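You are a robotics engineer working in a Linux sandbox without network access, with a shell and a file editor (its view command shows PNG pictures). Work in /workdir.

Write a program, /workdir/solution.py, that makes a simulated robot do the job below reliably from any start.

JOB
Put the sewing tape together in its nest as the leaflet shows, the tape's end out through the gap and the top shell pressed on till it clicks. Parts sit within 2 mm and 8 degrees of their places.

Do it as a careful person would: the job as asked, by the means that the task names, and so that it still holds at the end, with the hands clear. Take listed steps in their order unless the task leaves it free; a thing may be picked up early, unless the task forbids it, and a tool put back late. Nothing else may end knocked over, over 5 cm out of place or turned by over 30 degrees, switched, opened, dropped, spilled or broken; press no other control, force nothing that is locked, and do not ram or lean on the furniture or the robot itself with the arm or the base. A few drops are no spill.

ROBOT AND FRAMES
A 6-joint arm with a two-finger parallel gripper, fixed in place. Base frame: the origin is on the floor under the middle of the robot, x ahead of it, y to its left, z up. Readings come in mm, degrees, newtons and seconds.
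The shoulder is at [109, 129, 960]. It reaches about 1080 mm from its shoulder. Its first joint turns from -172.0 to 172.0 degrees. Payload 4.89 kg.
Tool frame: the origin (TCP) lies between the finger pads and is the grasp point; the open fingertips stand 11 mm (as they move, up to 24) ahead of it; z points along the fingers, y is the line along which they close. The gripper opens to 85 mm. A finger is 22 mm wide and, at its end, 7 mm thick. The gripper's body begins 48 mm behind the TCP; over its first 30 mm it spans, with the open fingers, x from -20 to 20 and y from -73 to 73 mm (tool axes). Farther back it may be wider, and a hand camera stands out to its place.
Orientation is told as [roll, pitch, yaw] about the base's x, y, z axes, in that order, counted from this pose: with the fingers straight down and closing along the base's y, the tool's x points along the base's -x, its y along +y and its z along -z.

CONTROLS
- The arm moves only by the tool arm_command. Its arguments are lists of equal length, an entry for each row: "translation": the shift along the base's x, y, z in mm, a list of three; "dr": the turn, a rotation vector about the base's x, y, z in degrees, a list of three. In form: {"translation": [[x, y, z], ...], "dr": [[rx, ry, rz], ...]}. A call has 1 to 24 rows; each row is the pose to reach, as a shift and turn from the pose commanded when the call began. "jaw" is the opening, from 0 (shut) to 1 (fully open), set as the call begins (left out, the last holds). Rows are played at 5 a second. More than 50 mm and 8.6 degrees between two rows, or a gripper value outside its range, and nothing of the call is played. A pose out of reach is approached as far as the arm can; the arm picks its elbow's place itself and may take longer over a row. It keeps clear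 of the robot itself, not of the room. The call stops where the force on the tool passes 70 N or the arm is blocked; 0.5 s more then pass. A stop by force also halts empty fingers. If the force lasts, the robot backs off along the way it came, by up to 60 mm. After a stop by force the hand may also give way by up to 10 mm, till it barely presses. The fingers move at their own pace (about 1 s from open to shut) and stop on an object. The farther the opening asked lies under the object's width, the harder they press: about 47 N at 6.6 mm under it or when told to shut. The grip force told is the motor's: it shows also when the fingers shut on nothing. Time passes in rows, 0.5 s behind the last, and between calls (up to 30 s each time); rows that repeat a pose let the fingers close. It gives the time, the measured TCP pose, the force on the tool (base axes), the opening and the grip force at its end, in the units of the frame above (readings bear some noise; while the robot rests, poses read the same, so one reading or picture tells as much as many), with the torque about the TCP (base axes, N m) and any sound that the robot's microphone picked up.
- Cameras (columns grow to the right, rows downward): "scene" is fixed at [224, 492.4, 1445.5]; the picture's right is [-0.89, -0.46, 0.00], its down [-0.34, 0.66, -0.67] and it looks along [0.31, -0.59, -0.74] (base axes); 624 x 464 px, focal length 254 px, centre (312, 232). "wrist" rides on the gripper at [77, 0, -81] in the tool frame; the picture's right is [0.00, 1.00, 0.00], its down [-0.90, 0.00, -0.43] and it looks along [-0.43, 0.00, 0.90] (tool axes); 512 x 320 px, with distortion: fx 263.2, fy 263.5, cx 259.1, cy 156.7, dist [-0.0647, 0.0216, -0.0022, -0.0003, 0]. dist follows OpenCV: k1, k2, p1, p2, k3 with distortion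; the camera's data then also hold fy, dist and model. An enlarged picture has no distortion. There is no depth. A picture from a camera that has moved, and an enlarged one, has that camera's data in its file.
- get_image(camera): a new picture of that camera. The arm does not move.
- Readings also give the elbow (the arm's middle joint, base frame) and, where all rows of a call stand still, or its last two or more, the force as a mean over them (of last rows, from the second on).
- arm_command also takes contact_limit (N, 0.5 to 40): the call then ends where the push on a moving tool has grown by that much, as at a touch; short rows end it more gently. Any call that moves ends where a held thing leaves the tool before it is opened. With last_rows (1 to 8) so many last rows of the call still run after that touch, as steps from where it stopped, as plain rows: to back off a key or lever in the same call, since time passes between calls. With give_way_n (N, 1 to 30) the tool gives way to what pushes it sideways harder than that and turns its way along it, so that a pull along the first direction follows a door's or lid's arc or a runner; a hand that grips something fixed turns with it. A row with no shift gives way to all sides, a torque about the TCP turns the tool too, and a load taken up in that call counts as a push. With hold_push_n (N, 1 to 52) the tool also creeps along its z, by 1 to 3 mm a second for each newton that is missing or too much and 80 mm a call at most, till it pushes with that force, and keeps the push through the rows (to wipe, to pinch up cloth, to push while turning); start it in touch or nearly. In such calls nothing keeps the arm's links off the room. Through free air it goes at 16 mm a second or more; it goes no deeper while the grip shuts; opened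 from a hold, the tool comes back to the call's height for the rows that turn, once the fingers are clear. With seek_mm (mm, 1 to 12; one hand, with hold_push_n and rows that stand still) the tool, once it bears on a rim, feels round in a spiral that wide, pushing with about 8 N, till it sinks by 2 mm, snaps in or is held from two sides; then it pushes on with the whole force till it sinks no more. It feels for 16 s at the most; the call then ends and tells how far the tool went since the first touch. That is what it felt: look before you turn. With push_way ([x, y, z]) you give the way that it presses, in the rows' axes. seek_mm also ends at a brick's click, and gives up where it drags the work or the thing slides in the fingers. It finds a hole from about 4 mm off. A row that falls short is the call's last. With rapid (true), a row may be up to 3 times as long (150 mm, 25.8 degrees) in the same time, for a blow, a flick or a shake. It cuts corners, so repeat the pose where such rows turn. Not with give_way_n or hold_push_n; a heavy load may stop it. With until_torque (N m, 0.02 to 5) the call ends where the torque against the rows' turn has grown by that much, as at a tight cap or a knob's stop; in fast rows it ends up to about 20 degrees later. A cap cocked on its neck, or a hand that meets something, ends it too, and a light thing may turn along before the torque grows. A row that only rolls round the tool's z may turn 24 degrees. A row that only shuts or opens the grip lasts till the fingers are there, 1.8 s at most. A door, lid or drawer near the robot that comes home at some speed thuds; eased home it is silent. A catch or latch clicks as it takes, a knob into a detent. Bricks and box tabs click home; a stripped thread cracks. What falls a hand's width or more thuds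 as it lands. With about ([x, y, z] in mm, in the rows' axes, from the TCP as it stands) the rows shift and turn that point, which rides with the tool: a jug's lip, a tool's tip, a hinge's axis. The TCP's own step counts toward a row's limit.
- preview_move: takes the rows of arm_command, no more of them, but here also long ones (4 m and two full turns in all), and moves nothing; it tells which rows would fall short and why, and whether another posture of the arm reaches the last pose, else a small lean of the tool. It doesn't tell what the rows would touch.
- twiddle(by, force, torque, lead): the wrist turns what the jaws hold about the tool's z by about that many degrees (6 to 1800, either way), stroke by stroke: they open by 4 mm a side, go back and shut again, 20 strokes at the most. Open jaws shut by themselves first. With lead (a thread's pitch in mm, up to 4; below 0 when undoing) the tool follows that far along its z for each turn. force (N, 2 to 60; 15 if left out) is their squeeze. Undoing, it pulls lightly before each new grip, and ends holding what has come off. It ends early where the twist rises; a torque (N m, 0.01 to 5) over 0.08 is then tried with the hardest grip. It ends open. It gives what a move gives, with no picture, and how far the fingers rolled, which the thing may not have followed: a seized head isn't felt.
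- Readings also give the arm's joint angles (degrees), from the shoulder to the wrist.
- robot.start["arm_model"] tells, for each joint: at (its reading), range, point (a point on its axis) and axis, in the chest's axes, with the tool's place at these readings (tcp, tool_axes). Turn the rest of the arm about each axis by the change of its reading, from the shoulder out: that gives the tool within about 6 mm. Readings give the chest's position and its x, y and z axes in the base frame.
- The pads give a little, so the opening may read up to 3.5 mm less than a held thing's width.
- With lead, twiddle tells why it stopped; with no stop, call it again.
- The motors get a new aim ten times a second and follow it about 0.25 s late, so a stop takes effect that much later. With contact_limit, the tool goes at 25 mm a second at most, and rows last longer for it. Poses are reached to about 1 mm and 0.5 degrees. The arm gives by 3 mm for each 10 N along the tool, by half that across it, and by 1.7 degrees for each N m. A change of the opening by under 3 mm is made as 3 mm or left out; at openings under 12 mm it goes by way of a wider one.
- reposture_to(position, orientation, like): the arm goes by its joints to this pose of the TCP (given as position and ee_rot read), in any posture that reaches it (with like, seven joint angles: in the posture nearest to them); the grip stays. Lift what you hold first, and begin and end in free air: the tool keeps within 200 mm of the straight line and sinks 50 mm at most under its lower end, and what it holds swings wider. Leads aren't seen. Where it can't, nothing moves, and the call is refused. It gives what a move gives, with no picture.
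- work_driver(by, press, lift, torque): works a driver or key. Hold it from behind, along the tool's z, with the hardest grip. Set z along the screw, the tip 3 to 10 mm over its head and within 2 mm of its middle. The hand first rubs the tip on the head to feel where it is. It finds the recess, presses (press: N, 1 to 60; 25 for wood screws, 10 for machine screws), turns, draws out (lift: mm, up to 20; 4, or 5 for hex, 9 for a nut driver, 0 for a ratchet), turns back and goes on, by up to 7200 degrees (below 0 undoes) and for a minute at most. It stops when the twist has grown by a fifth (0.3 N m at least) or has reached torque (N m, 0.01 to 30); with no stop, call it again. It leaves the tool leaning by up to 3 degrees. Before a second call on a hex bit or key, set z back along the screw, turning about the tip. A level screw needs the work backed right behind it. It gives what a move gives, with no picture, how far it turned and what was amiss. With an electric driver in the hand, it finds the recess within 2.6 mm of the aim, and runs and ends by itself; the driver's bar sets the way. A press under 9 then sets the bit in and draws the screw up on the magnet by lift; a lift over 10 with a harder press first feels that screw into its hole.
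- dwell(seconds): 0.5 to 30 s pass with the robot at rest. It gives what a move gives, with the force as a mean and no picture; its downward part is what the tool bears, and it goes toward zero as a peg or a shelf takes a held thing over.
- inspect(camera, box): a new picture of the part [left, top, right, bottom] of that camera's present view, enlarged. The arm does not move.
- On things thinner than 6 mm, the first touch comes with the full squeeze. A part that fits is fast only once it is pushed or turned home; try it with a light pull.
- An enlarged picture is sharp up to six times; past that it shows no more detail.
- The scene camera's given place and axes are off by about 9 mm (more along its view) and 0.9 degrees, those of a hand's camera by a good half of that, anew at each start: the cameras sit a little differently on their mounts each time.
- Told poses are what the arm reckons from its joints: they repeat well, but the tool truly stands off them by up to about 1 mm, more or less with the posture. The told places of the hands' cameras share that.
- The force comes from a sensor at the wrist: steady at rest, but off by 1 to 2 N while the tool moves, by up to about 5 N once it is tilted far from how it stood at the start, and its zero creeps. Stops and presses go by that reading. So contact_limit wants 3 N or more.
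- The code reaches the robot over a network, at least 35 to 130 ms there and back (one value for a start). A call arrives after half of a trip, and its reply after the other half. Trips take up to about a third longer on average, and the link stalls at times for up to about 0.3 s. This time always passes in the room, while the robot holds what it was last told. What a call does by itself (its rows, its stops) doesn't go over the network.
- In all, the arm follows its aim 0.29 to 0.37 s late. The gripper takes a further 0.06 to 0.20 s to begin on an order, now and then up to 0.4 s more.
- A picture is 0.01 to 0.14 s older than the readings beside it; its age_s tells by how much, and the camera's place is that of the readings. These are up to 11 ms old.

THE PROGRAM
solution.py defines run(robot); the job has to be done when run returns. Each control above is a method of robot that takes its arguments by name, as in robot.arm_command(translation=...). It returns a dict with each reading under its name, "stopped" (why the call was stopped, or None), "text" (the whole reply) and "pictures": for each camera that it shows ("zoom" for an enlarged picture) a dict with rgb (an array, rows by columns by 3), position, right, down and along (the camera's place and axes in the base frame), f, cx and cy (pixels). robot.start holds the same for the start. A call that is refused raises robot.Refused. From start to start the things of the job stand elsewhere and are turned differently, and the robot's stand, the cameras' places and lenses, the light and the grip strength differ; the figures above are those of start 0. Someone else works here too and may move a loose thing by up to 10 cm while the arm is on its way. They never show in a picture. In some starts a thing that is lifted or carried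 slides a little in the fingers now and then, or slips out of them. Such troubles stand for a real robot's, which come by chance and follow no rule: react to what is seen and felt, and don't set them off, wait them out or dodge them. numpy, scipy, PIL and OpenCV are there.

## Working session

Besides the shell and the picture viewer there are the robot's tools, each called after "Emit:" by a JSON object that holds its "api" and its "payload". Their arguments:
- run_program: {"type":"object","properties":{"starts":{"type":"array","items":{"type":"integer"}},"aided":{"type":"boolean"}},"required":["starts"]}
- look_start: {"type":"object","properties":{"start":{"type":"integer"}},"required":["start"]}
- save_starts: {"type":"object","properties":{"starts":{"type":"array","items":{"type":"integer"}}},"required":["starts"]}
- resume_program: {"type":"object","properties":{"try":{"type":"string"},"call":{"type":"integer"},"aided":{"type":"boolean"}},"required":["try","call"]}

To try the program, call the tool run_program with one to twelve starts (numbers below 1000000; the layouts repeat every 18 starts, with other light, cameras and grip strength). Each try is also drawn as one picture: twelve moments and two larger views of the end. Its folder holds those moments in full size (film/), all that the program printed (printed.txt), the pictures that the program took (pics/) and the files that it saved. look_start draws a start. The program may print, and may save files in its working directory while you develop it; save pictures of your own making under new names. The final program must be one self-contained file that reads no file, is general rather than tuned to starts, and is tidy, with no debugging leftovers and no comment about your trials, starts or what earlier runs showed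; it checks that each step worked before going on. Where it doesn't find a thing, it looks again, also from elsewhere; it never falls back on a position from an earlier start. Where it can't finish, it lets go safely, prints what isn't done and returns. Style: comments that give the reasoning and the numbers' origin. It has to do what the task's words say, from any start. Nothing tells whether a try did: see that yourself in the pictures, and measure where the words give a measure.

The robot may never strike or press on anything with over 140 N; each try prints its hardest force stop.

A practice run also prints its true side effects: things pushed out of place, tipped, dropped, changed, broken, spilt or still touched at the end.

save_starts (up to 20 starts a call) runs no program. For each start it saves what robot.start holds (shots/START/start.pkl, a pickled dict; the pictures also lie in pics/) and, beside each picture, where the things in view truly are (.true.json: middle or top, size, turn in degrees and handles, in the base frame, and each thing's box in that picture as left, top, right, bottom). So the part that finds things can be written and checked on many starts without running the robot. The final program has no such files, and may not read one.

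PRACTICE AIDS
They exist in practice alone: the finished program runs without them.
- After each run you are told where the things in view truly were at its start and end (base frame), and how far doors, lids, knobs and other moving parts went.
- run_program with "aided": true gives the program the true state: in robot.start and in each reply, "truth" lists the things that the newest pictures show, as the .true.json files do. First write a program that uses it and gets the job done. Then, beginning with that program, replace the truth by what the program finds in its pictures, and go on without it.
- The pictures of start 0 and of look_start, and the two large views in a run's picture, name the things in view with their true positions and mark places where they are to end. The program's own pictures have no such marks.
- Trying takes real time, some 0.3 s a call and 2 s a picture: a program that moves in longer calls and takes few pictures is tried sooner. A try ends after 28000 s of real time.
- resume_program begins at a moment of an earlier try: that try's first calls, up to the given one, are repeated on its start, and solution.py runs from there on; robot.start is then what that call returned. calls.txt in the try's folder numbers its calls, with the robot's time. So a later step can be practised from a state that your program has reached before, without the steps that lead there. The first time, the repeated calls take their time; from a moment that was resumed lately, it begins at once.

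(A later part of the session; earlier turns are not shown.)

```bash
cd /workdir && cat build.sh && wc -l src/*.py && cat src/a_*.py src/b_*.py src/c_*.py
```

```text
#!/bin/bash
# build.sh [dev files...]
cd /workdir; cat src/[a-z]_*.py "$@" > solution.py; python3 -m py_compile solution.py
  117 src/a_geometry.py
  135 src/b_things.py
  164 src/c_arm.py
  287 src/d_vision.py
  118 src/e_survey.py
   75 src/f_eye.py
  149 src/g_bench.py
  223 src/h_finder.py
  243 src/i_handler.py
  118 src/j_fitter.py
  121 src/k_wedge.py
  113 src/l_job.py
 1863 total
"""Put the sewing tape together in its nest, in the order of the leaflet.

The hand camera is first calibrated on the nest. Each part is then found in a
survey of the bench, measured from two close views by fitting its outline,
gripped where the fingers have room, measured again in the hand, lowered under
force control and checked in its seat. Units: mm, degrees, newtons.
"""
import copy
from dataclasses import dataclass, field
from operator import itemgetter

import cv2
import numpy as np
from scipy.optimize import least_squares
from scipy.spatial.transform import Rotation

UP = np.array([0.0, 0.0, 1.0])
first_item = itemgetter(0)      # options are ranked by the cost that comes first in them


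class Trouble(Exception):
    """A step did not work; it may be tried again."""


class GiveUp(Exception):
    """The job cannot be finished."""


# ---------------------------------------------------------------- geometry
# A pose is a 4 x 4 matrix. A part's frame has its origin in the middle of its
# foot, z along its axis and, if it is keyed, x toward the tape's gap.

def pose(position=(0, 0, 0), turn=(0, 0, 0)):
    """The pose with this position and rotation vector."""
    result = np.eye(4)
    result[:3, :3] = Rotation.from_rotvec(turn, degrees=True).as_matrix()
    result[:3, 3] = position
    return result


def spin(angle):
    return pose(turn=(0, 0, angle))


def pitch(angle):
    return pose(turn=(0, angle, 0))


def shifted(frame, shift):
    return pose(shift) @ frame


def inverse(frame):
    return np.linalg.inv(frame)


def transform(frame, points):
    return np.asarray(points, float) @ frame[:3, :3].T + frame[:3, 3]


def rotation_vector(matrix):
    return Rotation.from_matrix(matrix[:3, :3]).as_rotvec(degrees=True)


def wrap(angle):
    return (angle + 180.0) % 360.0 - 180.0


def heading(vector):
    return np.degrees(np.arctan2(vector[1], vector[0]))


def direction(angle):
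    angle = np.radians(angle)
    return np.stack([np.cos(angle), np.sin(angle), np.zeros_like(angle)], -1)


def slant(frame):
    """The angle between a part's axis and the vertical."""
    return np.degrees(np.arccos(np.clip(frame[2, 2], -1, 1)))


def levelled(frame):
    return pose(frame[:3, 3]) @ spin(heading(frame[:3, 0]))


def apart(a, b):
    """The level distance between two poses."""
    return float(np.hypot(*(a[:2, 3] - b[:2, 3])))


def turned_about(frame, point, turn):
    """The pose after a turn (a rotation vector in the base's axes) about a point."""
    return pose(point, turn) @ shifted(frame, -np.asarray(point, float))


def grid(xs, ys, z=0.0):
    x, y = np.meshgrid(xs, ys)
    return np.stack([x, y, np.full(x.shape, float(z))], -1)


def level_shifts(reach, step):
    steps = np.arange(-reach, reach + step / 2, step)
    return grid(steps, steps).reshape(-1, 3)


def disc(radius, z, hole=0.0, step=2.0):
    """Points that fill a level disc or ring, its rims included."""
    rings = [direction(np.linspace(0, 360, int(2 * np.pi * r / step) + 1, endpoint=False)) * r
             for r in np.linspace(hole, radius, int((radius - hole) / step) + 2)]
    return np.vstack(rings) + UP * z


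def slab(length, width, z, step=2.5):
    """Points that fill a level rectangle, its rim included."""
    xs, ys = (np.linspace(-s / 2, s / 2, int(s / step) + 2) for s in (length, width))
    return grid(xs, ys, z).reshape(-1, 3)


# ---------------------------------------------------------------- the things
# All sizes were measured in calibrated, enlarged pictures of the things.

ANY, ABOVE, BELOW, BESIDE = range(4)


@dataclass
class Outline:
    """Samples of a thing's edges. Each sample has three candidate points; the one
    that stands out farthest along the sample's normal is the edge in a picture."""
    colour: str             # the picture channel in which the edges show
    points: np.ndarray
    normals: np.ndarray
    sides: np.ndarray       # whence each sample shows: from ANY side, ABOVE, BELOW or BESIDE

    def __add__(self, other):
        return Outline(self.colour, np.vstack([self.points, other.points]),
                       np.vstack([self.normals, other.normals]), np.r_[self.sides, other.sides])

    def thinned(self, stride):
        return Outline(self.colour, self.points[::stride], self.normals[::stride], self.sides[::stride])


def rim(colour, profile, hole=False, side=ANY, angles=range(0, 360, 5)):
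    """The outline of a round wall, given as up to three (radius, height) corners."""
    out = direction(np.array(angles, float))
    points = np.stack([out * r + UP * z for r, z in (profile * 3)[:3]], 1)
    return Outline(colour, points, -out if hole else out, np.full(len(out), side))


def flanks(colour, low, high):
    """The straight lines that bound a round wall, between two (radius, height)
    corners, where the part lies on its side."""
    out = np.repeat(direction(np.arange(0, 360, 5.0)), 22, 0)
    radii, heights = np.tile(np.linspace(low, high, 22), (72, 1)).T[..., None]
    return Outline(colour, np.stack([out * radii + UP * heights] * 3, 1), out, np.full(len(out), BESIDE))


def spring_wire():
    """Five coils of radius 4.09 with a lead of 1.7, closed flat at both ends."""
    angles = np.arange(-900, 900, 12.5)
    outline = rim('wire', [(4.09, 3.4)], angles=angles)
    outline.points += UP * np.clip(1.7 * angles / 360, -3, 3)[:, None, None]
    return outline


def nest_arc(first, last):
    """One of the nest's arcs: radii 27.3 to 34, 3.9 high, chamfered inside."""
    angles = np.arange(first + 4, last - 3.9, 2.0)
    outline = (rim('dark', [(34, 0), (34, 3.9)], angles=angles)
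               + rim('dark', [(27.3, 0), (27.3, 2.6), (28.6, 3.9)], hole=True, angles=angles))
    for angle, facing in ((first, first - 90), (last, last + 90)):
        for radius in (30, 31, 32, 33):
            end = rim('dark', [(radius, 0), (radius, 3.9)], angles=[angle])
            end.normals[:] = direction(facing)
            outline += end
    return outline


# The nest's frame lies on its plate, x toward the wide gap for the tape. The
# eyelet goes into the narrow gap on the other side.
NEST_ARCS = ((30, 58), (-58, -30), (122, 170), (-170, -122))
NEST_OUTLINE = sum((nest_arc(*arc) for arc in NEST_ARCS[1:]), nest_arc(*NEST_ARCS[0]))
NEST_ARC_TOPS = np.vstack([direction(np.arange(a, b + 1, 2.0)) * r + UP * 3.9
                           for a, b in NEST_ARCS for r in (27.5, 29.5, 32, 34)])
PLATE_SIZE = np.array([102.0, 110.0])
PLATE_HEIGHT = 12.0
PLATE_BOLTS = np.array([(x, y, 0.0) for x in (-40, 40) for y in (-44, 44)])
NEST_FITTINGS = np.vstack([NEST_ARC_TOPS] + [disc(r, z) + bolt for bolt in PLATE_BOLTS
                                             for r, z in ((6.5, 1.2), (5.2, 6))])
NEST_SURFACE = np.vstack([slab(*PLATE_SIZE, 0), NEST_FITTINGS])
LEAFLET_WIDTH, LEAFLET_LENGTH, LEAFLET_SLOPE = 420.0, 330.0, 54.0


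@dataclass(eq=False)
class Part:
    name: str
    outline: Outline
    tiers: tuple            # (radius, height, bore) of the tubes that it is made of
    width: float            # across the wall that the fingers take
    tips: tuple             # the fingertips' heights over its foot for a grip, best first
    seat: float             # its foot's height over the nest's plate when it is in place
    probe: tuple            # an opening, and the height over its foot that such fingers touch
    tumbles: tuple = (90,)  # the slants at which it can rest when it has fallen over
    keyed: bool = False     # whether its turn about its axis matters
    extra: np.ndarray = field(default_factory=lambda: np.zeros((0, 3)))

    @property
    def radius(self):
        return max(tier[0] for tier in self.tiers)

    @property
    def height(self):
        return max(tier[1] for tier in self.tiers)

    @property
    def span(self):
        """The size of a picture that shows it whole."""
        return 2 * np.hypot(*self.surface().T[:2]).max() + 14

    def surface(self):
        return np.vstack([disc(*tier) for tier in self.tiers] + [disc(self.radius, 0, self.radius), self.extra])

    def middle(self, frame):
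        return transform(frame, UP * self.height / 2)


LOWER = Part('lower shell', rim('red', [(26.8, 0.3), (27, 7), (24.6, 9)]),
             ((27, 7, 24.9), (24.9, 9, 23.3), (23.3, 2), (2.9, 21)),
             54, (1.5, 4.3), 0.0, (44, 9), (), True, slab(8, 7.6, 6) + (-31, 0, 0))
DRUM = Part('spring drum', rim('dark', [(9.95, 0.6), (9.95, 7.1), (9.2, 8)])
            + flanks('dark', (9.95, 1), (9.95, 7)),
            ((10, 8),), 20, (2.8, 4.5), 2.0, (9, 7.5))
SPOOL = Part('spool', rim('white', [(22.55, 0.3), (22.55, 10.7)]) + rim('white', [(3.3, 14)], True, ABOVE),
             ((22.5, 10.7), (12, 14)), 45, (6, 8), 2.0, (30, 10.7), (), True,
             slab(16, 4, 10) + (30.5, 0, 0))
RING = Part('brake ring', rim('green', [(17.7, 0), (17.7, 4)])
            + rim('green', [(12.4, 0.8), (12.4, 3.2), (13.1, 4)], True),
            ((17.7, 4),), 35.4, (-1, 0.9, 2), 12.7, (27, 4.4), ())
SPRING = Part('button spring', spring_wire(),
              ((4.3, 6.7),), 8.4, (1.2, 3), 16.0, (0, 6.7))
BUTTON = Part('rewind button', rim('white', [(10, 0.2), (10, 1.6), (6.1, 9)])
              + rim('white', [(6.05, 9)], side=ABOVE) + rim('white', [(4.7, 0)], True, BELOW),
              ((10, 1.6), (7, 9)), 14, (2.5, 4.5), 18.0, (0, 9), (114, 180))
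TOP = Part('top shell', rim('red', [(27, 0.3), (27, 14.6), (26.3, 15.3)]) + rim('red', [(7.35, 16.1)], True),
           ((27, 16),), 54, (4, 7), 8.0, (27, 16), (), True)
STEPS = (LOWER, DRUM, SPOOL, RING, SPRING, BUTTON, TOP)

# From afar the spring shows best by the dark inside its coils, and the drum by the
# bright coil on its top. A button that sticks in the top shell shows only its cap.
FAR_MARKS = {SPRING: rim('bright', [(3.75, 0.4), (3.75, 6.4)], True),
             DRUM: rim('bright', [(8.3, 8)]) + rim('bright', [(4.2, 8)], True)}
BUTTON_CAP = rim('bright', [(6.6, 4.5), (6.05, 9)])


# ---------------------------------------------------------------- the arm

FINGERS_DOWN = np.diag([-1.0, 1.0, -1.0, 1.0])
FULL_OPENING = 85.0
REACH = 810.0   # from the shoulder to the wrist; the stretched arm spans 817
TOUCH = 3.5     # N: just above the force reading's error in motion


def tool_pose(yaw, lean=0.0, position=(0, 0, 0)):
    """The tool turned by yaw and leaning about its closing line; a positive
    lean raises the camera."""
    return pose(position) @ spin(yaw) @ pitch(lean) @ FINGERS_DOWN


def fingertip(gap):
    """How far the fingertips stand ahead of the TCP: they swing on links of 57 mm.
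    The numbers fit the heights at which they touch a flat top."""
    return 10.8 + 57.15 * (np.sqrt(1 - (gap / 114.3 - 0.095) ** 2) - 0.7615)


def hand_boxes(gap):
    """The hand as boxes (low and high corners) in the tool frame, from side views."""
    tip, half = fingertip(gap), gap / 2
    finger = [((-11, half, tip - 38), (11, half + 7.3, tip)),           # pad
              ((-8, half, tip - 40), (8, half + 13.5, tip - 6)),        # its backing
              ((-15, half, tip - 60), (15, half + 33, tip - 30))]       # links
    other = [((lo[0], -hi[1], lo[2]), (hi[0], -lo[1], hi[2])) for lo, hi in finger]
    rest = [((-20, -75, -100), (20, 75, -45)),                          # palm
            ((-40, -40, -200), (40, 40, -92)),                          # body
            ((-60, -60, -300), (60, 60, -190)),                         # wrist
            ((35, -18, -122), (100, 18, -76)),                          # camera
            ((-56, -18, -122), (-30, 18, -76))]                         # box opposite it
    return np.array(finger + other + rest, float)


def box_corners(boxes):
    picks = np.array([(i, j, k) for i in (0, 1) for j in (0, 1) for k in (0, 1)])
    return boxes[:, picks, np.arange(3)]


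def posture(tool):
    """The first joint, the last joint and the wrist's place (out and up from the
    shoulder) at a tool pose. The lengths are those of the robot's arm model."""
    wrist = tool[:3, 3] - 242 * tool[:3, 2] - (60, 0, 960)
    first = heading(wrist) - np.degrees(np.arcsin(134 / max(np.hypot(*wrist[:2]), 134)))
    link = np.cross(tool[:3, 2], direction(first + 90))
    link /= np.linalg.norm(link)
    wrist = wrist - 100 * link
    last = heading((-link @ tool[:3, 0], link @ tool[:3, 1]))
    return first, last, (wrist @ direction(first), wrist[2])


def stretch(tool):
    return np.hypot(*posture(tool)[2])


def reachable(tool):
    """The last joint ends at 175 degrees. The wrist has to stay well above the
    fingers, or it would meet the bench."""
    _, last, (out, up) = posture(tool)
    return np.hypot(out, up) < REACH and abs(last) < 166 and 960 + up > tool[2, 3] + 80


def yaw_and_lean(tool):
    """The tool's orientation as a yaw, on the side that the last joint can turn
    through, followed by a rotation vector that is level."""
    x, y, z, w = Rotation.from_matrix((tool @ FINGERS_DOWN)[:3, :3]).as_quat()
    first, last, _ = posture(tool)
    yaw = first - last + wrap(2 * np.degrees(np.arctan2(z, w)) - first + last)
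    return np.r_[yaw, rotation_vector(spin(-yaw) @ tool @ FINGERS_DOWN)]


def path(start, goal, step, turn_step=8.0):
    """Poses that lead from start to goal in a straight line."""
    a, b = yaw_and_lean(start), yaw_and_lean(goal)
    shift = goal[:3, 3] - start[:3, 3]
    count = int(max(np.linalg.norm(shift) / step, np.linalg.norm(b - a) / turn_step)) + 1
    poses = []
    for share in np.arange(1, count + 1) / count:
        angles = a + (b - a) * share
        poses.append(pose(start[:3, 3] + shift * share) @ spin(angles[0])
                     @ pose(turn=angles[1:]) @ FINGERS_DOWN)
    return poses


def route(start, goal, step):
    """Like path, but where the straight way leaves the arm's reach, the hand does its
    turning nearer to the robot: within 740 mm it reaches at any lean that is used."""
    poses = path(start, goal, step)
    if max(map(stretch, poses)) < max(stretch(start), stretch(goal), REACH) + 2:
        return poses
    near = np.minimum(min(start[:3, 3], goal[:3, 3], key=lambda point: point[0]), (740, np.inf, np.inf))
    before, after = (shifted(tool, near - tool[:3, 3]) for tool in (start, goal))
    return path(start, before, step) + path(before, after, step) + path(after, goal, step)


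def blend(a, b, share):
    """The pose that lies this share of the way from a to b."""
    result = pose(turn=share * rotation_vector(b @ inverse(a))) @ a
    result[:3, 3] = a[:3, 3] + share * (b[:3, 3] - a[:3, 3])
    return result


class Arm:
    """Moves the tool to poses in the base frame and keeps the last readings.
    tool is the measured pose, aim the commanded one that the rows count from."""

    def __init__(self, robot):
        self.robot = robot
        self.read(robot.start)
        self.aim = self.tool

    def read(self, reply):
        self.tool = pose(reply['position'])
        self.tool[:3, :3] = Rotation.from_euler('xyz', reply['ee_rot'], degrees=True).as_matrix()
        self.tool = self.tool @ FINGERS_DOWN
        self.force = np.array(reply['ft_force'], float)
        self.gap, self.squeeze = reply['finger_gap'], reply['finger_force']
        self.heard = str(reply.get('heard') or '')
        return reply['stopped'] or ('the pose is out of reach' if 'out of reach' in reply['text'] else None)

    def play(self, poses, **options):
        """Run through the poses; returns why the arm stopped early, or None."""
        for first in range(0, len(poses), 24):
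            rows, start = poses[first:first + 24], self.aim
            stopped = self.read(self.robot.arm_command(
                translation=[(row[:3, 3] - start[:3, 3]).tolist() for row in rows],
                dr=[rotation_vector(row @ inverse(start)).tolist() for row in rows], **options))
            self.aim = rows[-1]
            if stopped:
                self.aim = self.tool
                if 'as far along' in stopped:
                    # A touch leaves the aim on the line of the rows.
                    line = rows[-1][:3, 3] - start[:3, 3]
                    self.aim = blend(start, rows[-1], (self.tool - start)[:3, 3] @ line / (line @ line))
                return stopped
        if np.linalg.norm(self.force) < 2:
            # Joint friction scatters the reading by 0.5 mm, so it corrects the aim only in part.
            self.aim = blend(self.aim, self.tool, 0.25)
        return None

    def move(self, goal, step=30.0, **options):
        return self.play(path(self.aim, goal, step) + [goal], **options)

    def shift(self, shift, step=30.0, **options):
        return self.move(shifted(self.aim, shift), step, **options)

    def nudge(self, shift):
        """A small step; the still rows behind it give a mean of the force."""
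        return self.play([shifted(self.aim, shift)] * 4)

    def feel(self, shift, limit=TOUCH, step=1.0):
        """Go along a line to its end, or until the force has grown by limit."""
        return self.play(path(self.aim, shifted(self.aim, shift), step), contact_limit=limit)

    def grip(self, gap):
        """Set the opening; the still rows give the fingers time for their stroke."""
        rows = 4 + int(abs(gap - self.gap) / 15)
        return self.play([self.aim] * rows, jaw=float(np.clip(gap / FULL_OPENING, 0, 1)))

    def rest(self, seconds=0.5):
        return self.read(self.robot.dwell(seconds=seconds))
```

```bash
cd /workdir && cat src/d_*.py src/e_*.py
```

```text
# ---------------------------------------------------------------- pictures

def smooth(image, sigma):
    return cv2.GaussianBlur(image, (0, 0), max(sigma, 0.3))


def sample(image, pixels):
    """The picture's values at an array of pixels; outside it they are NaN."""
    rows = pixels.reshape(len(pixels), -1, 2).astype(np.float32)
    values = cv2.remap(image, rows, None, cv2.INTER_LINEAR, borderValue=(np.nan,) * 3)
    return values.reshape(pixels.shape[:-1] + image.shape[2:])


def channel(rgb, colour):
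    """One channel of a picture in which things of that colour are high. Ratios
    are used, so neither exposure nor shadows matter much."""
    red, green, blue = np.moveaxis(rgb + 12, -1, 0)
    if colour == 'red':
        return 3 * (red - (green + blue) / 2) / (red + green + blue)
    if colour == 'green':
        return 4 * (green - (red + blue) / 2) / (red + green + blue)
    return -np.log(red) if colour == 'dark' else np.log(red + green)


def linear_channel(rgb, colour):
    """The same in linear light, where the lens's blur does not shift an edge."""
    red, green, blue = np.moveaxis(smooth((rgb / 255) ** 2.2, 0.9), -1, 0)
    return {'red': red - (green + blue) / 2, 'green': green - (red + blue) / 2,
            'dark': -red}.get(colour, red + green)


def camera_frame(picture):
    frame = pose(picture['position'])
    u, _, v = np.linalg.svd(np.array([picture[k] for k in ('right', 'down', 'along')], float).T)
    frame[:3, :3] = u @ v
    return frame


class View:
    """An enlarged picture of the hand camera. error is the camera's true pose in
    its told frame. The mask is NaN where something stands in front."""

    def __init__(self, picture, error):
        self.rgb = picture['rgb'].astype(np.float32)
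        self.focal = picture['f']
        self.centre = np.array([picture['cx'], picture['cy']]) - 0.5
        self.told = camera_frame(picture)
        self.camera = self.told @ error
        self.mask = np.zeros(self.rgb.shape[:2], np.float32)

    def copy(self):
        other = copy.copy(self)
        other.mask = self.mask.copy()
        return other

    def project(self, points, camera=None):
        lens = np.array([[self.focal, 0, self.centre[0]], [0, self.focal, self.centre[1]], [0, 0, 1]])
        matrix = lens @ inverse(self.camera if camera is None else camera)[:3]
        flat = np.asarray(points, float).reshape(1, -1, 3)
        pixels = cv2.perspectiveTransform(flat, matrix) if flat.size else np.zeros(0)
        return pixels.reshape(np.shape(points)[:-1] + (2,))

    def scale(self, point):
        """Pixels per mm at a point."""
        return self.focal / ((point - self.camera[:3, 3]) @ self.camera[:3, 2])

    def sight(self, point):
        """The direction in which the camera sees a point."""
        ray = point - self.camera[:3, 3]
        return ray / np.linalg.norm(ray)

    def hide(self, points):
        """Leave out what lies behind the convex hull of these points."""
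        ahead = points[transform(inverse(self.camera), points)[:, 2] > 20]
        if len(ahead):
            cv2.fillConvexPoly(self.mask, cv2.convexHull(self.project(ahead).astype(np.int32)), np.nan)

    def channel(self, colour, blur=0.9):
        return channel(smooth(self.rgb, max(blur, 0.9)), colour) + self.mask

    def shows(self, points):
        return ~np.isnan(sample(self.mask, self.project(points)))

    def colours(self, points):
        return sample(self.rgb + self.mask[..., None], self.project(points))


# ---------------------------------------------------------------- outline fitting

def visible_edge(view, outline, frame):
    """The outline's points that form the edge in this view (in the thing's
    frame), and the edge's normals in the picture."""
    sight = view.sight(frame[:3, 3]) @ frame[:3, :3]
    grazed = (np.abs(outline.normals @ sight) < 0.044) & (abs(sight[2]) < 0.5)
    shown = np.choose(outline.sides, [True, sight[2] < 0, sight[2] > 0, grazed])
    candidates, out = outline.points[shown], outline.normals[shown]
    pixels, foot = view.project(transform(frame, candidates)), candidates[:, 0]
    tangents = np.where(outline.sides[shown, None] == BESIDE, UP, np.cross(UP, out))
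    along = view.project(transform(frame, foot + 0.1 * tangents)) - pixels[:, 0]
    outward = view.project(transform(frame, foot + 0.1 * out)) - pixels[:, 0]
    normals = along[:, ::-1] * (1, -1)
    normals *= np.sign((normals * outward).sum(1))[:, None]
    normals /= np.linalg.norm(normals, axis=1)[:, None] + 1e-12
    return candidates[np.arange(len(foot)), (pixels * normals[:, None]).sum(2).argmax(1)], normals


def contrast(image, colour, pixels, across):
    """How strongly an edge shows at these pixels. Bare wire shows as a bright
    ridge, and white things can be shaded darker than the ground."""
    inner, outer = sample(image, pixels - across), sample(image, pixels + across)
    if colour == 'wire':
        return np.maximum(sample(image, pixels) - np.maximum(inner, outer), 0)
    return np.maximum(inner - outer, 0.6 * (outer - inner)) if colour == 'white' else inner - outer


def scorer(view, outline, point, blur):
    """A function that tells how well, from 0 to 1, an outline near a point fits the
    picture at each of many shifts of a pose. blur (mm) matches the shifts' spacing."""
    scale = view.scale(point)
    image = view.channel(outline.colour, 0.4 * blur * scale)

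    def scores(frame, shifts):
        points, normals = visible_edge(view, outline, frame)
        pixels = view.project(transform(frame, points) + shifts[:, None]).astype(np.float32)
        across = (normals * max(blur * scale, 1.5)).astype(np.float32)
        steps = contrast(image, outline.colour, pixels, across)
        seen = np.maximum(np.isfinite(steps).sum(1), 0.6 * len(points))
        return np.tanh(np.nan_to_num(steps) / 0.2).sum(1) / seen
    return scores


def search(views, outline, frames, shifts, blur):
    """The best of several poses at the best of many shifts, and its score."""
    scorers = [scorer(view, outline, frames[0][:3, 3], blur) for view in views]
    table = np.array([np.mean([scores(frame, shifts) for scores in scorers], 0) for frame in frames])
    row, column = np.unravel_index(table.argmax(), table.shape)
    return shifted(frames[row], shifts[column]), float(table.max())


def find_edges(view, outline, frame, reach):
    """Look across the outline, up to reach mm each way, for the sharpest edge.
    Returns the outline's points, the edge's pixels and normals, and how many
    points were in sight."""
    points, normals = visible_edge(view, outline, frame)
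    pixels, scale = view.project(transform(frame, points)), view.scale(frame[:3, 3])
    wire = outline.colour == 'wire'
    # The spring's coils lie under a millimetre apart in a picture.
    width = max((min(reach, 0.35) if wire else reach) * scale, 2.0)
    offsets = np.arange(-width, width + 0.01, 0.25)
    lines = pixels[:, None] + offsets[:, None] * normals[:, None]
    across = normals[:, None] * (0.4 * scale if wire else 1.0)
    strength = steps = contrast(view.channel(outline.colour), outline.colour, lines, across)
    if reach < 1 and not wire:
        steps = contrast(linear_channel(view.rgb, outline.colour), outline.colour, lines, across)
    seen = np.isfinite(strength).all(1)
    best = np.nan_to_num(steps).argmax(1)
    good = seen & (best > 0) & (best < len(offsets) - 1) & (strength[np.arange(len(best)), best] > 0.025)
    return points[good], (pixels + offsets[best, None] * normals)[good], normals[good], seen.sum()


def misfit(view, edges, frame, camera=None):
    """How far (mm) the found edges lie outside the outline at this pose."""
    points, pixels, normals, _ = edges
    offsets = pixels - view.project(transform(frame, points), camera)
    return (offsets * normals).sum(1) / view.scale(frame[:3, 3])


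def fit(views, outline, frame, leeway, axes=np.eye(3)):
    """Refine a pose so that the outline lies on the edges of all views.

    leeway tells how far (mm, degrees) the pose may plausibly move along and
    about the axes. Blur makes things look a little fatter or thinner, so an even
    margin is fitted too. Returns the pose and the share of the outline that
    matches in the worst view."""
    leeway = np.r_[leeway, 0.08]

    def moved(x):
        change = x * leeway
        return shifted(turned_about(frame, frame[:3, 3], axes @ change[3:6]), axes @ change[:3])

    def errors(x):
        return [misfit(view, e, moved(x)) - x[6] * leeway[6] for view, e in zip(views, edges)]

    def cost(x):
        scaled = np.concatenate(errors(x)) / 0.1
        return np.r_[np.sign(scaled) * np.sqrt(np.log1p(scaled ** 2)), 1.5 * x]

    x = np.zeros(7)
    for reach in (1.2, 0.7, 0.45):
        edges = [find_edges(view, outline, moved(x), reach) for view in views]
        x = least_squares(cost, x, method='lm').x
    # A quarter of the spring's wire is always behind other coils or lost in glare.
    near, most = (0.13, 0.75) if outline.colour == 'wire' else (0.22, 1.0)
    shares = [np.sum(np.abs(error) < near) / max(e[3], 24) for error, e in zip(errors(x), edges)]
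    return moved(x), float(min(min(shares) / most, 1.0))


# ---------------------------------------------------------------- recognising a part

# Matches of an outline: bare ground gives under 0.2, a part in plain view over 0.7,
# and one that is half hidden, deep in shadow or in another attitude about 0.5.
TRACE, FAINT, FAIR, SURE = 0.28, 0.38, 0.55, 0.68


def match_in(view, outline, frame):
    """How much of an outline shows in one view. Views from different places disagree
    by the arm's own error, so the pose may give a little."""
    return fit([view], outline, frame, (1, 1, 1, 1, 1, 0))[1]


def turns_of(outline, frame):
    """The turns about its axis to try for a thing: only the spring's coils need several."""
    return [frame @ spin(angle) for angle in (range(0, 360, 60) if outline.colour == 'wire' else (0,))]


def attitudes(part, slants, point):
    """Poses of a part at these slants, in all directions, resting on a point."""
    frames = []
    for angle in slants:
        for yaw in range(0, 360, 15 if angle % 180 else 360):
            frame = spin(yaw) @ pitch(angle)
            foot = np.r_[part.middle(frame)[:2], transform(frame, part.surface())[:, 2].min()]
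            frames.append(shifted(frame, point - foot))
    return frames


def recognise(views, outline, frames, reach, rises, leeway, depth=8.0):
    """Search round the poses, by reach mm sideways and within depth of several rises along
    the line of sight, then fit with this leeway in degrees. Returns the pose and the match
    from 0 to 1: the share of the outline that is there, less if its edges are faint."""
    step = float(np.clip(np.abs(outline.points[..., :2]).max() / 14, 0.35, 1.5))
    ray = views[0].sight(frames[0][:3, 3])
    ray = ray / ray[2]
    shifts = np.vstack([level_shifts(reach, step) + ray * rise for rise in rises])
    frame, _ = search(views[:1], outline.thinned(3), frames, shifts, step)
    shifts = np.vstack([level_shifts(step, step / 2) + ray * rise for rise in np.arange(-depth, depth + 0.1, 0.8)])
    frame, _ = search(views, outline, turns_of(outline, frame), shifts, max(step / 2, 0.35))
    frame, share = fit(views, outline, frame, (2, 2, depth / 2, *leeway))
    if len(views) > 1:
        share = min(match_in(view, outline, frame) for view in views)
    _, score = search(views, outline, [frame], np.zeros((1, 3)), 0.35)
    return frame, share * min(score / 0.25, 1.0)


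def key_angle(view, part, frame):
    """The turn of a keyed part about its axis, from the mark that it carries: the
    lower shell's eyelet, the spool's yellow tape, the top shell's white print.
    Returns the turned pose, or None if the mark does not show."""
    radii, height, half_width, offset = {LOWER: ((28.5, 34), 5.8, 7, 180),
                                         SPOOL: ((24, 30), 9.3, 2, 0),
                                         TOP: ((12.5, 23), 15.8, 44, 180)}[part]
    angles = np.arange(0, 360, 0.5)
    points = transform(frame, direction(angles)[:, None] * np.arange(*radii, 0.25)[:, None] + UP * height)
    red, green, blue = np.moveaxis(view.rgb + 12, -1, 0)
    if part is LOWER:
        image = view.channel('red') > 0.3
    elif part is SPOOL:
        image = np.minimum(red, green) > 1.25 * blue
    else:
        size = int(2.5 * view.scale(frame[:3, 3])) | 1
        image = cv2.morphologyEx(smooth(np.log(green), 0.7), cv2.MORPH_TOPHAT, np.ones((size, size))) > 0.3
    marks = np.nan_to_num(sample(image + view.mask, view.project(points))).mean(1)
    offsets = wrap(angles[None] - angles[:, None])
    middle = ((np.abs(offsets) <= half_width) @ marks).argmax()
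    inside = np.abs(offsets[middle]) <= half_width + 5
    total = np.cumsum(marks[inside][np.argsort(offsets[middle][inside])])
    if total[-1] < 0.25 * half_width:
        return None
    # Midway between the mark's two ends, so that uneven letters do not matter.
    ends = np.interp(np.array([0.04, 0.96]) * total[-1], total, np.sort(offsets[middle][inside]))
    return frame @ spin(angles[middle] + ends.mean() + 0.25 + offset)


def coil_end(views, frame):
    """The drum's pose, turned over if need be. Its outline is the same both ways up, but
    only its top shows the coil, at least 1.8 times as bright as the rim."""
    def facing(view):
        return -view.sight(frame[:3, 3]) @ frame[:3, 2]

    view = max(views, key=lambda each: abs(facing(each)))
    rays, face = direction(np.arange(0, 360, 10.0))[:, None], UP * DRUM.height * (facing(view) > 0)
    coil, edge = (sample(view.channel('bright'), view.project(transform(frame, rays * radii[:, None] + face)))
                  for radii in (np.arange(5.2, 7.8, 0.1), np.arange(8.7, 9.3, 0.1)))
    shows = np.mean(coil.max(1) - edge.min(1) > np.log(1.35)) > 0.4
    return frame if shows == (facing(view) > 0) else frame @ pose(UP * DRUM.height) @ pitch(180)


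# ---------------------------------------------------------------- finding things on the bench

MAP_STEP = 2.0
MAP_XS, MAP_YS = np.arange(200, 1300, MAP_STEP), np.arange(-350, 750, MAP_STEP)


def bench_map(views, height):
    """The views joined to one picture from above, taken as lying at this height.
    Returns the points that it shows and their colours."""
    points = grid(MAP_XS, MAP_YS, height)
    colours = np.full(points.shape, np.nan, np.float32)
    best = np.full(points.shape[:2], np.inf)
    for view in views:
        seen = view.colours(points)
        off_centre = np.abs(view.project(points) * 2 / view.mask.shape[::-1] - 1).max(-1)
        better = (off_centre < best) & np.isfinite(seen[..., 0])
        colours[better], best[better] = seen[better], off_centre[better]
    return points, colours + 8


def find_leaflet(views, height):
    """The leaflet's frame: in the middle of its lower edge, y up its face. That edge
    is the only step from the bench to white paper that is 420 mm long."""
    points, colours = bench_map(views, height)
    light = np.log(colours.sum(-1))
    usual, half = np.nanmedian(light), LEAFLET_WIDTH / 2 / MAP_STEP
    along = np.abs(np.arange(-half - 20, half + 21))
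    kernel = np.where(along <= half, 1, -1)[None] / (2 * half)
    middle, offsets = points.mean((0, 1)), level_shifts(600, MAP_STEP).reshape(601, 601, 3)
    best, leaflet = 0.3, None
    for yaw in range(0, 360, 2):
        turned = transform(pose(middle) @ spin(yaw), offsets)
        image = sample(light, (turned - points[0, 0])[..., :2] / MAP_STEP)
        paper, ground = np.roll(image, -2, 0), np.roll(image, 2, 0)
        steps = np.tanh(np.nan_to_num(np.minimum(paper - ground, paper - usual)).clip(0) / 0.3)
        scores = smooth(cv2.filter2D(cv2.dilate(steps, np.ones((3, 1))), -1, kernel), 1.5)
        if scores.max() > best:
            best = scores.max()
            leaflet = pose(turned.reshape(-1, 3)[scores.argmax()]) @ spin(yaw) @ pose(turn=(LEAFLET_SLOPE, 0, 0))
    return leaflet


def find_nest(views, height):
    """The nest's pose, from its four dark blue arcs, or None."""
    kernels = {}
    for yaw in range(0, 360, 5):
        cells = np.round(transform(spin(yaw), NEST_ARC_TOPS) / MAP_STEP).astype(int) + 20
        kernel = np.zeros((41, 41), np.float32)
        kernel[cells[:, 1], cells[:, 0]] = 1
        kernels[yaw] = kernel / kernel.sum() - 1 / kernel.size
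    best, nest, wider = 0.35, None, np.ones((9, 9))
    for view in views:
        points, colours = bench_map([view], height + PLATE_HEIGHT + 3)
        x, y, width, length = cv2.boundingRect(np.isfinite(colours[..., 0]).astype(np.uint8))
        if min(width, length) < 41:
            continue
        points, colours = points[y:y + length, x:x + width], colours[y:y + length, x:x + width]
        red, _, blue = np.moveaxis(np.log(np.nan_to_num(colours, nan=100)), -1, 0)
        arcs = np.tanh(np.minimum(cv2.morphologyEx(blue - red, cv2.MORPH_TOPHAT, wider),
                                  cv2.morphologyEx(red, cv2.MORPH_BLACKHAT, wider)) / 0.3)
        for yaw, kernel in kernels.items():
            scores = cv2.filter2D(arcs, -1, kernel)
            if scores.max() > best:
                best, nest = scores.max(), pose(points.reshape(-1, 3)[scores.argmax()] - 3 * UP) @ spin(yaw)
    return nest


def find_wood(views, height, nest):
    """Points on the tops of the wooden things. The one next to the nest is the board
    with the ring's peg, 12 mm thick; others are racks with tools up to 125 mm high."""
    points, colours = bench_map(views, height + PLATE_HEIGHT / 2)
    red, green, blue = np.moveaxis(colours / np.nanmedian(colours, (0, 1)), -1, 0)
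    wood = ((red > 1.5 * blue) & (green > 1.25 * blue)).astype(np.uint8)
    contours, _ = cv2.findContours(cv2.morphologyEx(wood, cv2.MORPH_OPEN, np.ones((5, 5))),
                                   cv2.RETR_EXTERNAL, cv2.CHAIN_APPROX_SIMPLE)
    patches = []
    for hull in map(cv2.convexHull, contours):
        if cv2.contourArea(hull) * MAP_STEP ** 2 > 1500:
            inside = cv2.fillConvexPoly(np.zeros_like(wood), hull, 1) > 0
            patches.append(points[::2, ::2][inside[::2, ::2]] * (1, 1, 0))
    patches.sort(key=lambda patch: np.hypot(*(patch.mean(0) - nest[:3, 3])[:2]))
    return np.vstack([np.zeros((0, 3))] + [patch + UP * (height + (125 if rank else PLATE_HEIGHT))
                                           for rank, patch in enumerate(patches)])


def sightings(views, part, height):
    """Places where the views show something like a part, as (score, position, line of
    sight). Each view is searched in cells within which the part's outline looks alike."""
    step = float(np.clip(part.radius / 8, 0.7, 2.0))
    shifts = level_shifts(32, step)
    outlines = (part.outline, FAR_MARKS[part]) if part in FAR_MARKS else (part.outline,)
    side = int(np.sqrt(len(shifts)))
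    centres = grid(MAP_XS[::30], MAP_YS[::30], height).reshape(-1, 3)
    found = []
    for view in views:
        size = np.array(view.mask.shape[::-1])
        cells = centres[(np.abs(view.project(centres) - size / 2) < size / 2 + 40).all(1)]
        scorers = [scorer(view, outline.thinned(3), cells.mean(0), step) for outline in outlines]
        for centre in cells:
            table = np.mean([scores(pose(centre), shifts) for scores in scorers], 0).reshape(side, side)
            peaks = np.flatnonzero((table == cv2.dilate(table, np.ones((7, 7)))) & (table > 0.12))
            found += [(table.flat[peak], centre + shifts[peak], view.sight(centre + shifts[peak]))
                      for peak in peaks]
    return found


def specks(view, height):
    """Places where anything small stands out from the plain bench, whatever its attitude,
    as (score, position). Long edges, as of a patch of sun, also show 24 mm farther on."""
    points, scale = grid(MAP_XS, MAP_YS, height), view.focal / (view.camera[2, 3] - height)
    light = channel(smooth(view.rgb, 0.9), 'bright')
    detail = smooth(np.nan_to_num(np.abs(light - smooth(light, 2 * scale)) + view.mask), 3 * scale)
    table = np.nan_to_num(sample(detail, view.project(points)))
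    scores = table - cv2.dilate(table, cv2.circle(np.zeros((25, 25), np.uint8), (12, 12), 12, 1))
    peaks = (table == cv2.dilate(table, np.ones((9, 9)))) & (scores > 0.02)
    return list(zip(scores[peaks], points[peaks]))
```

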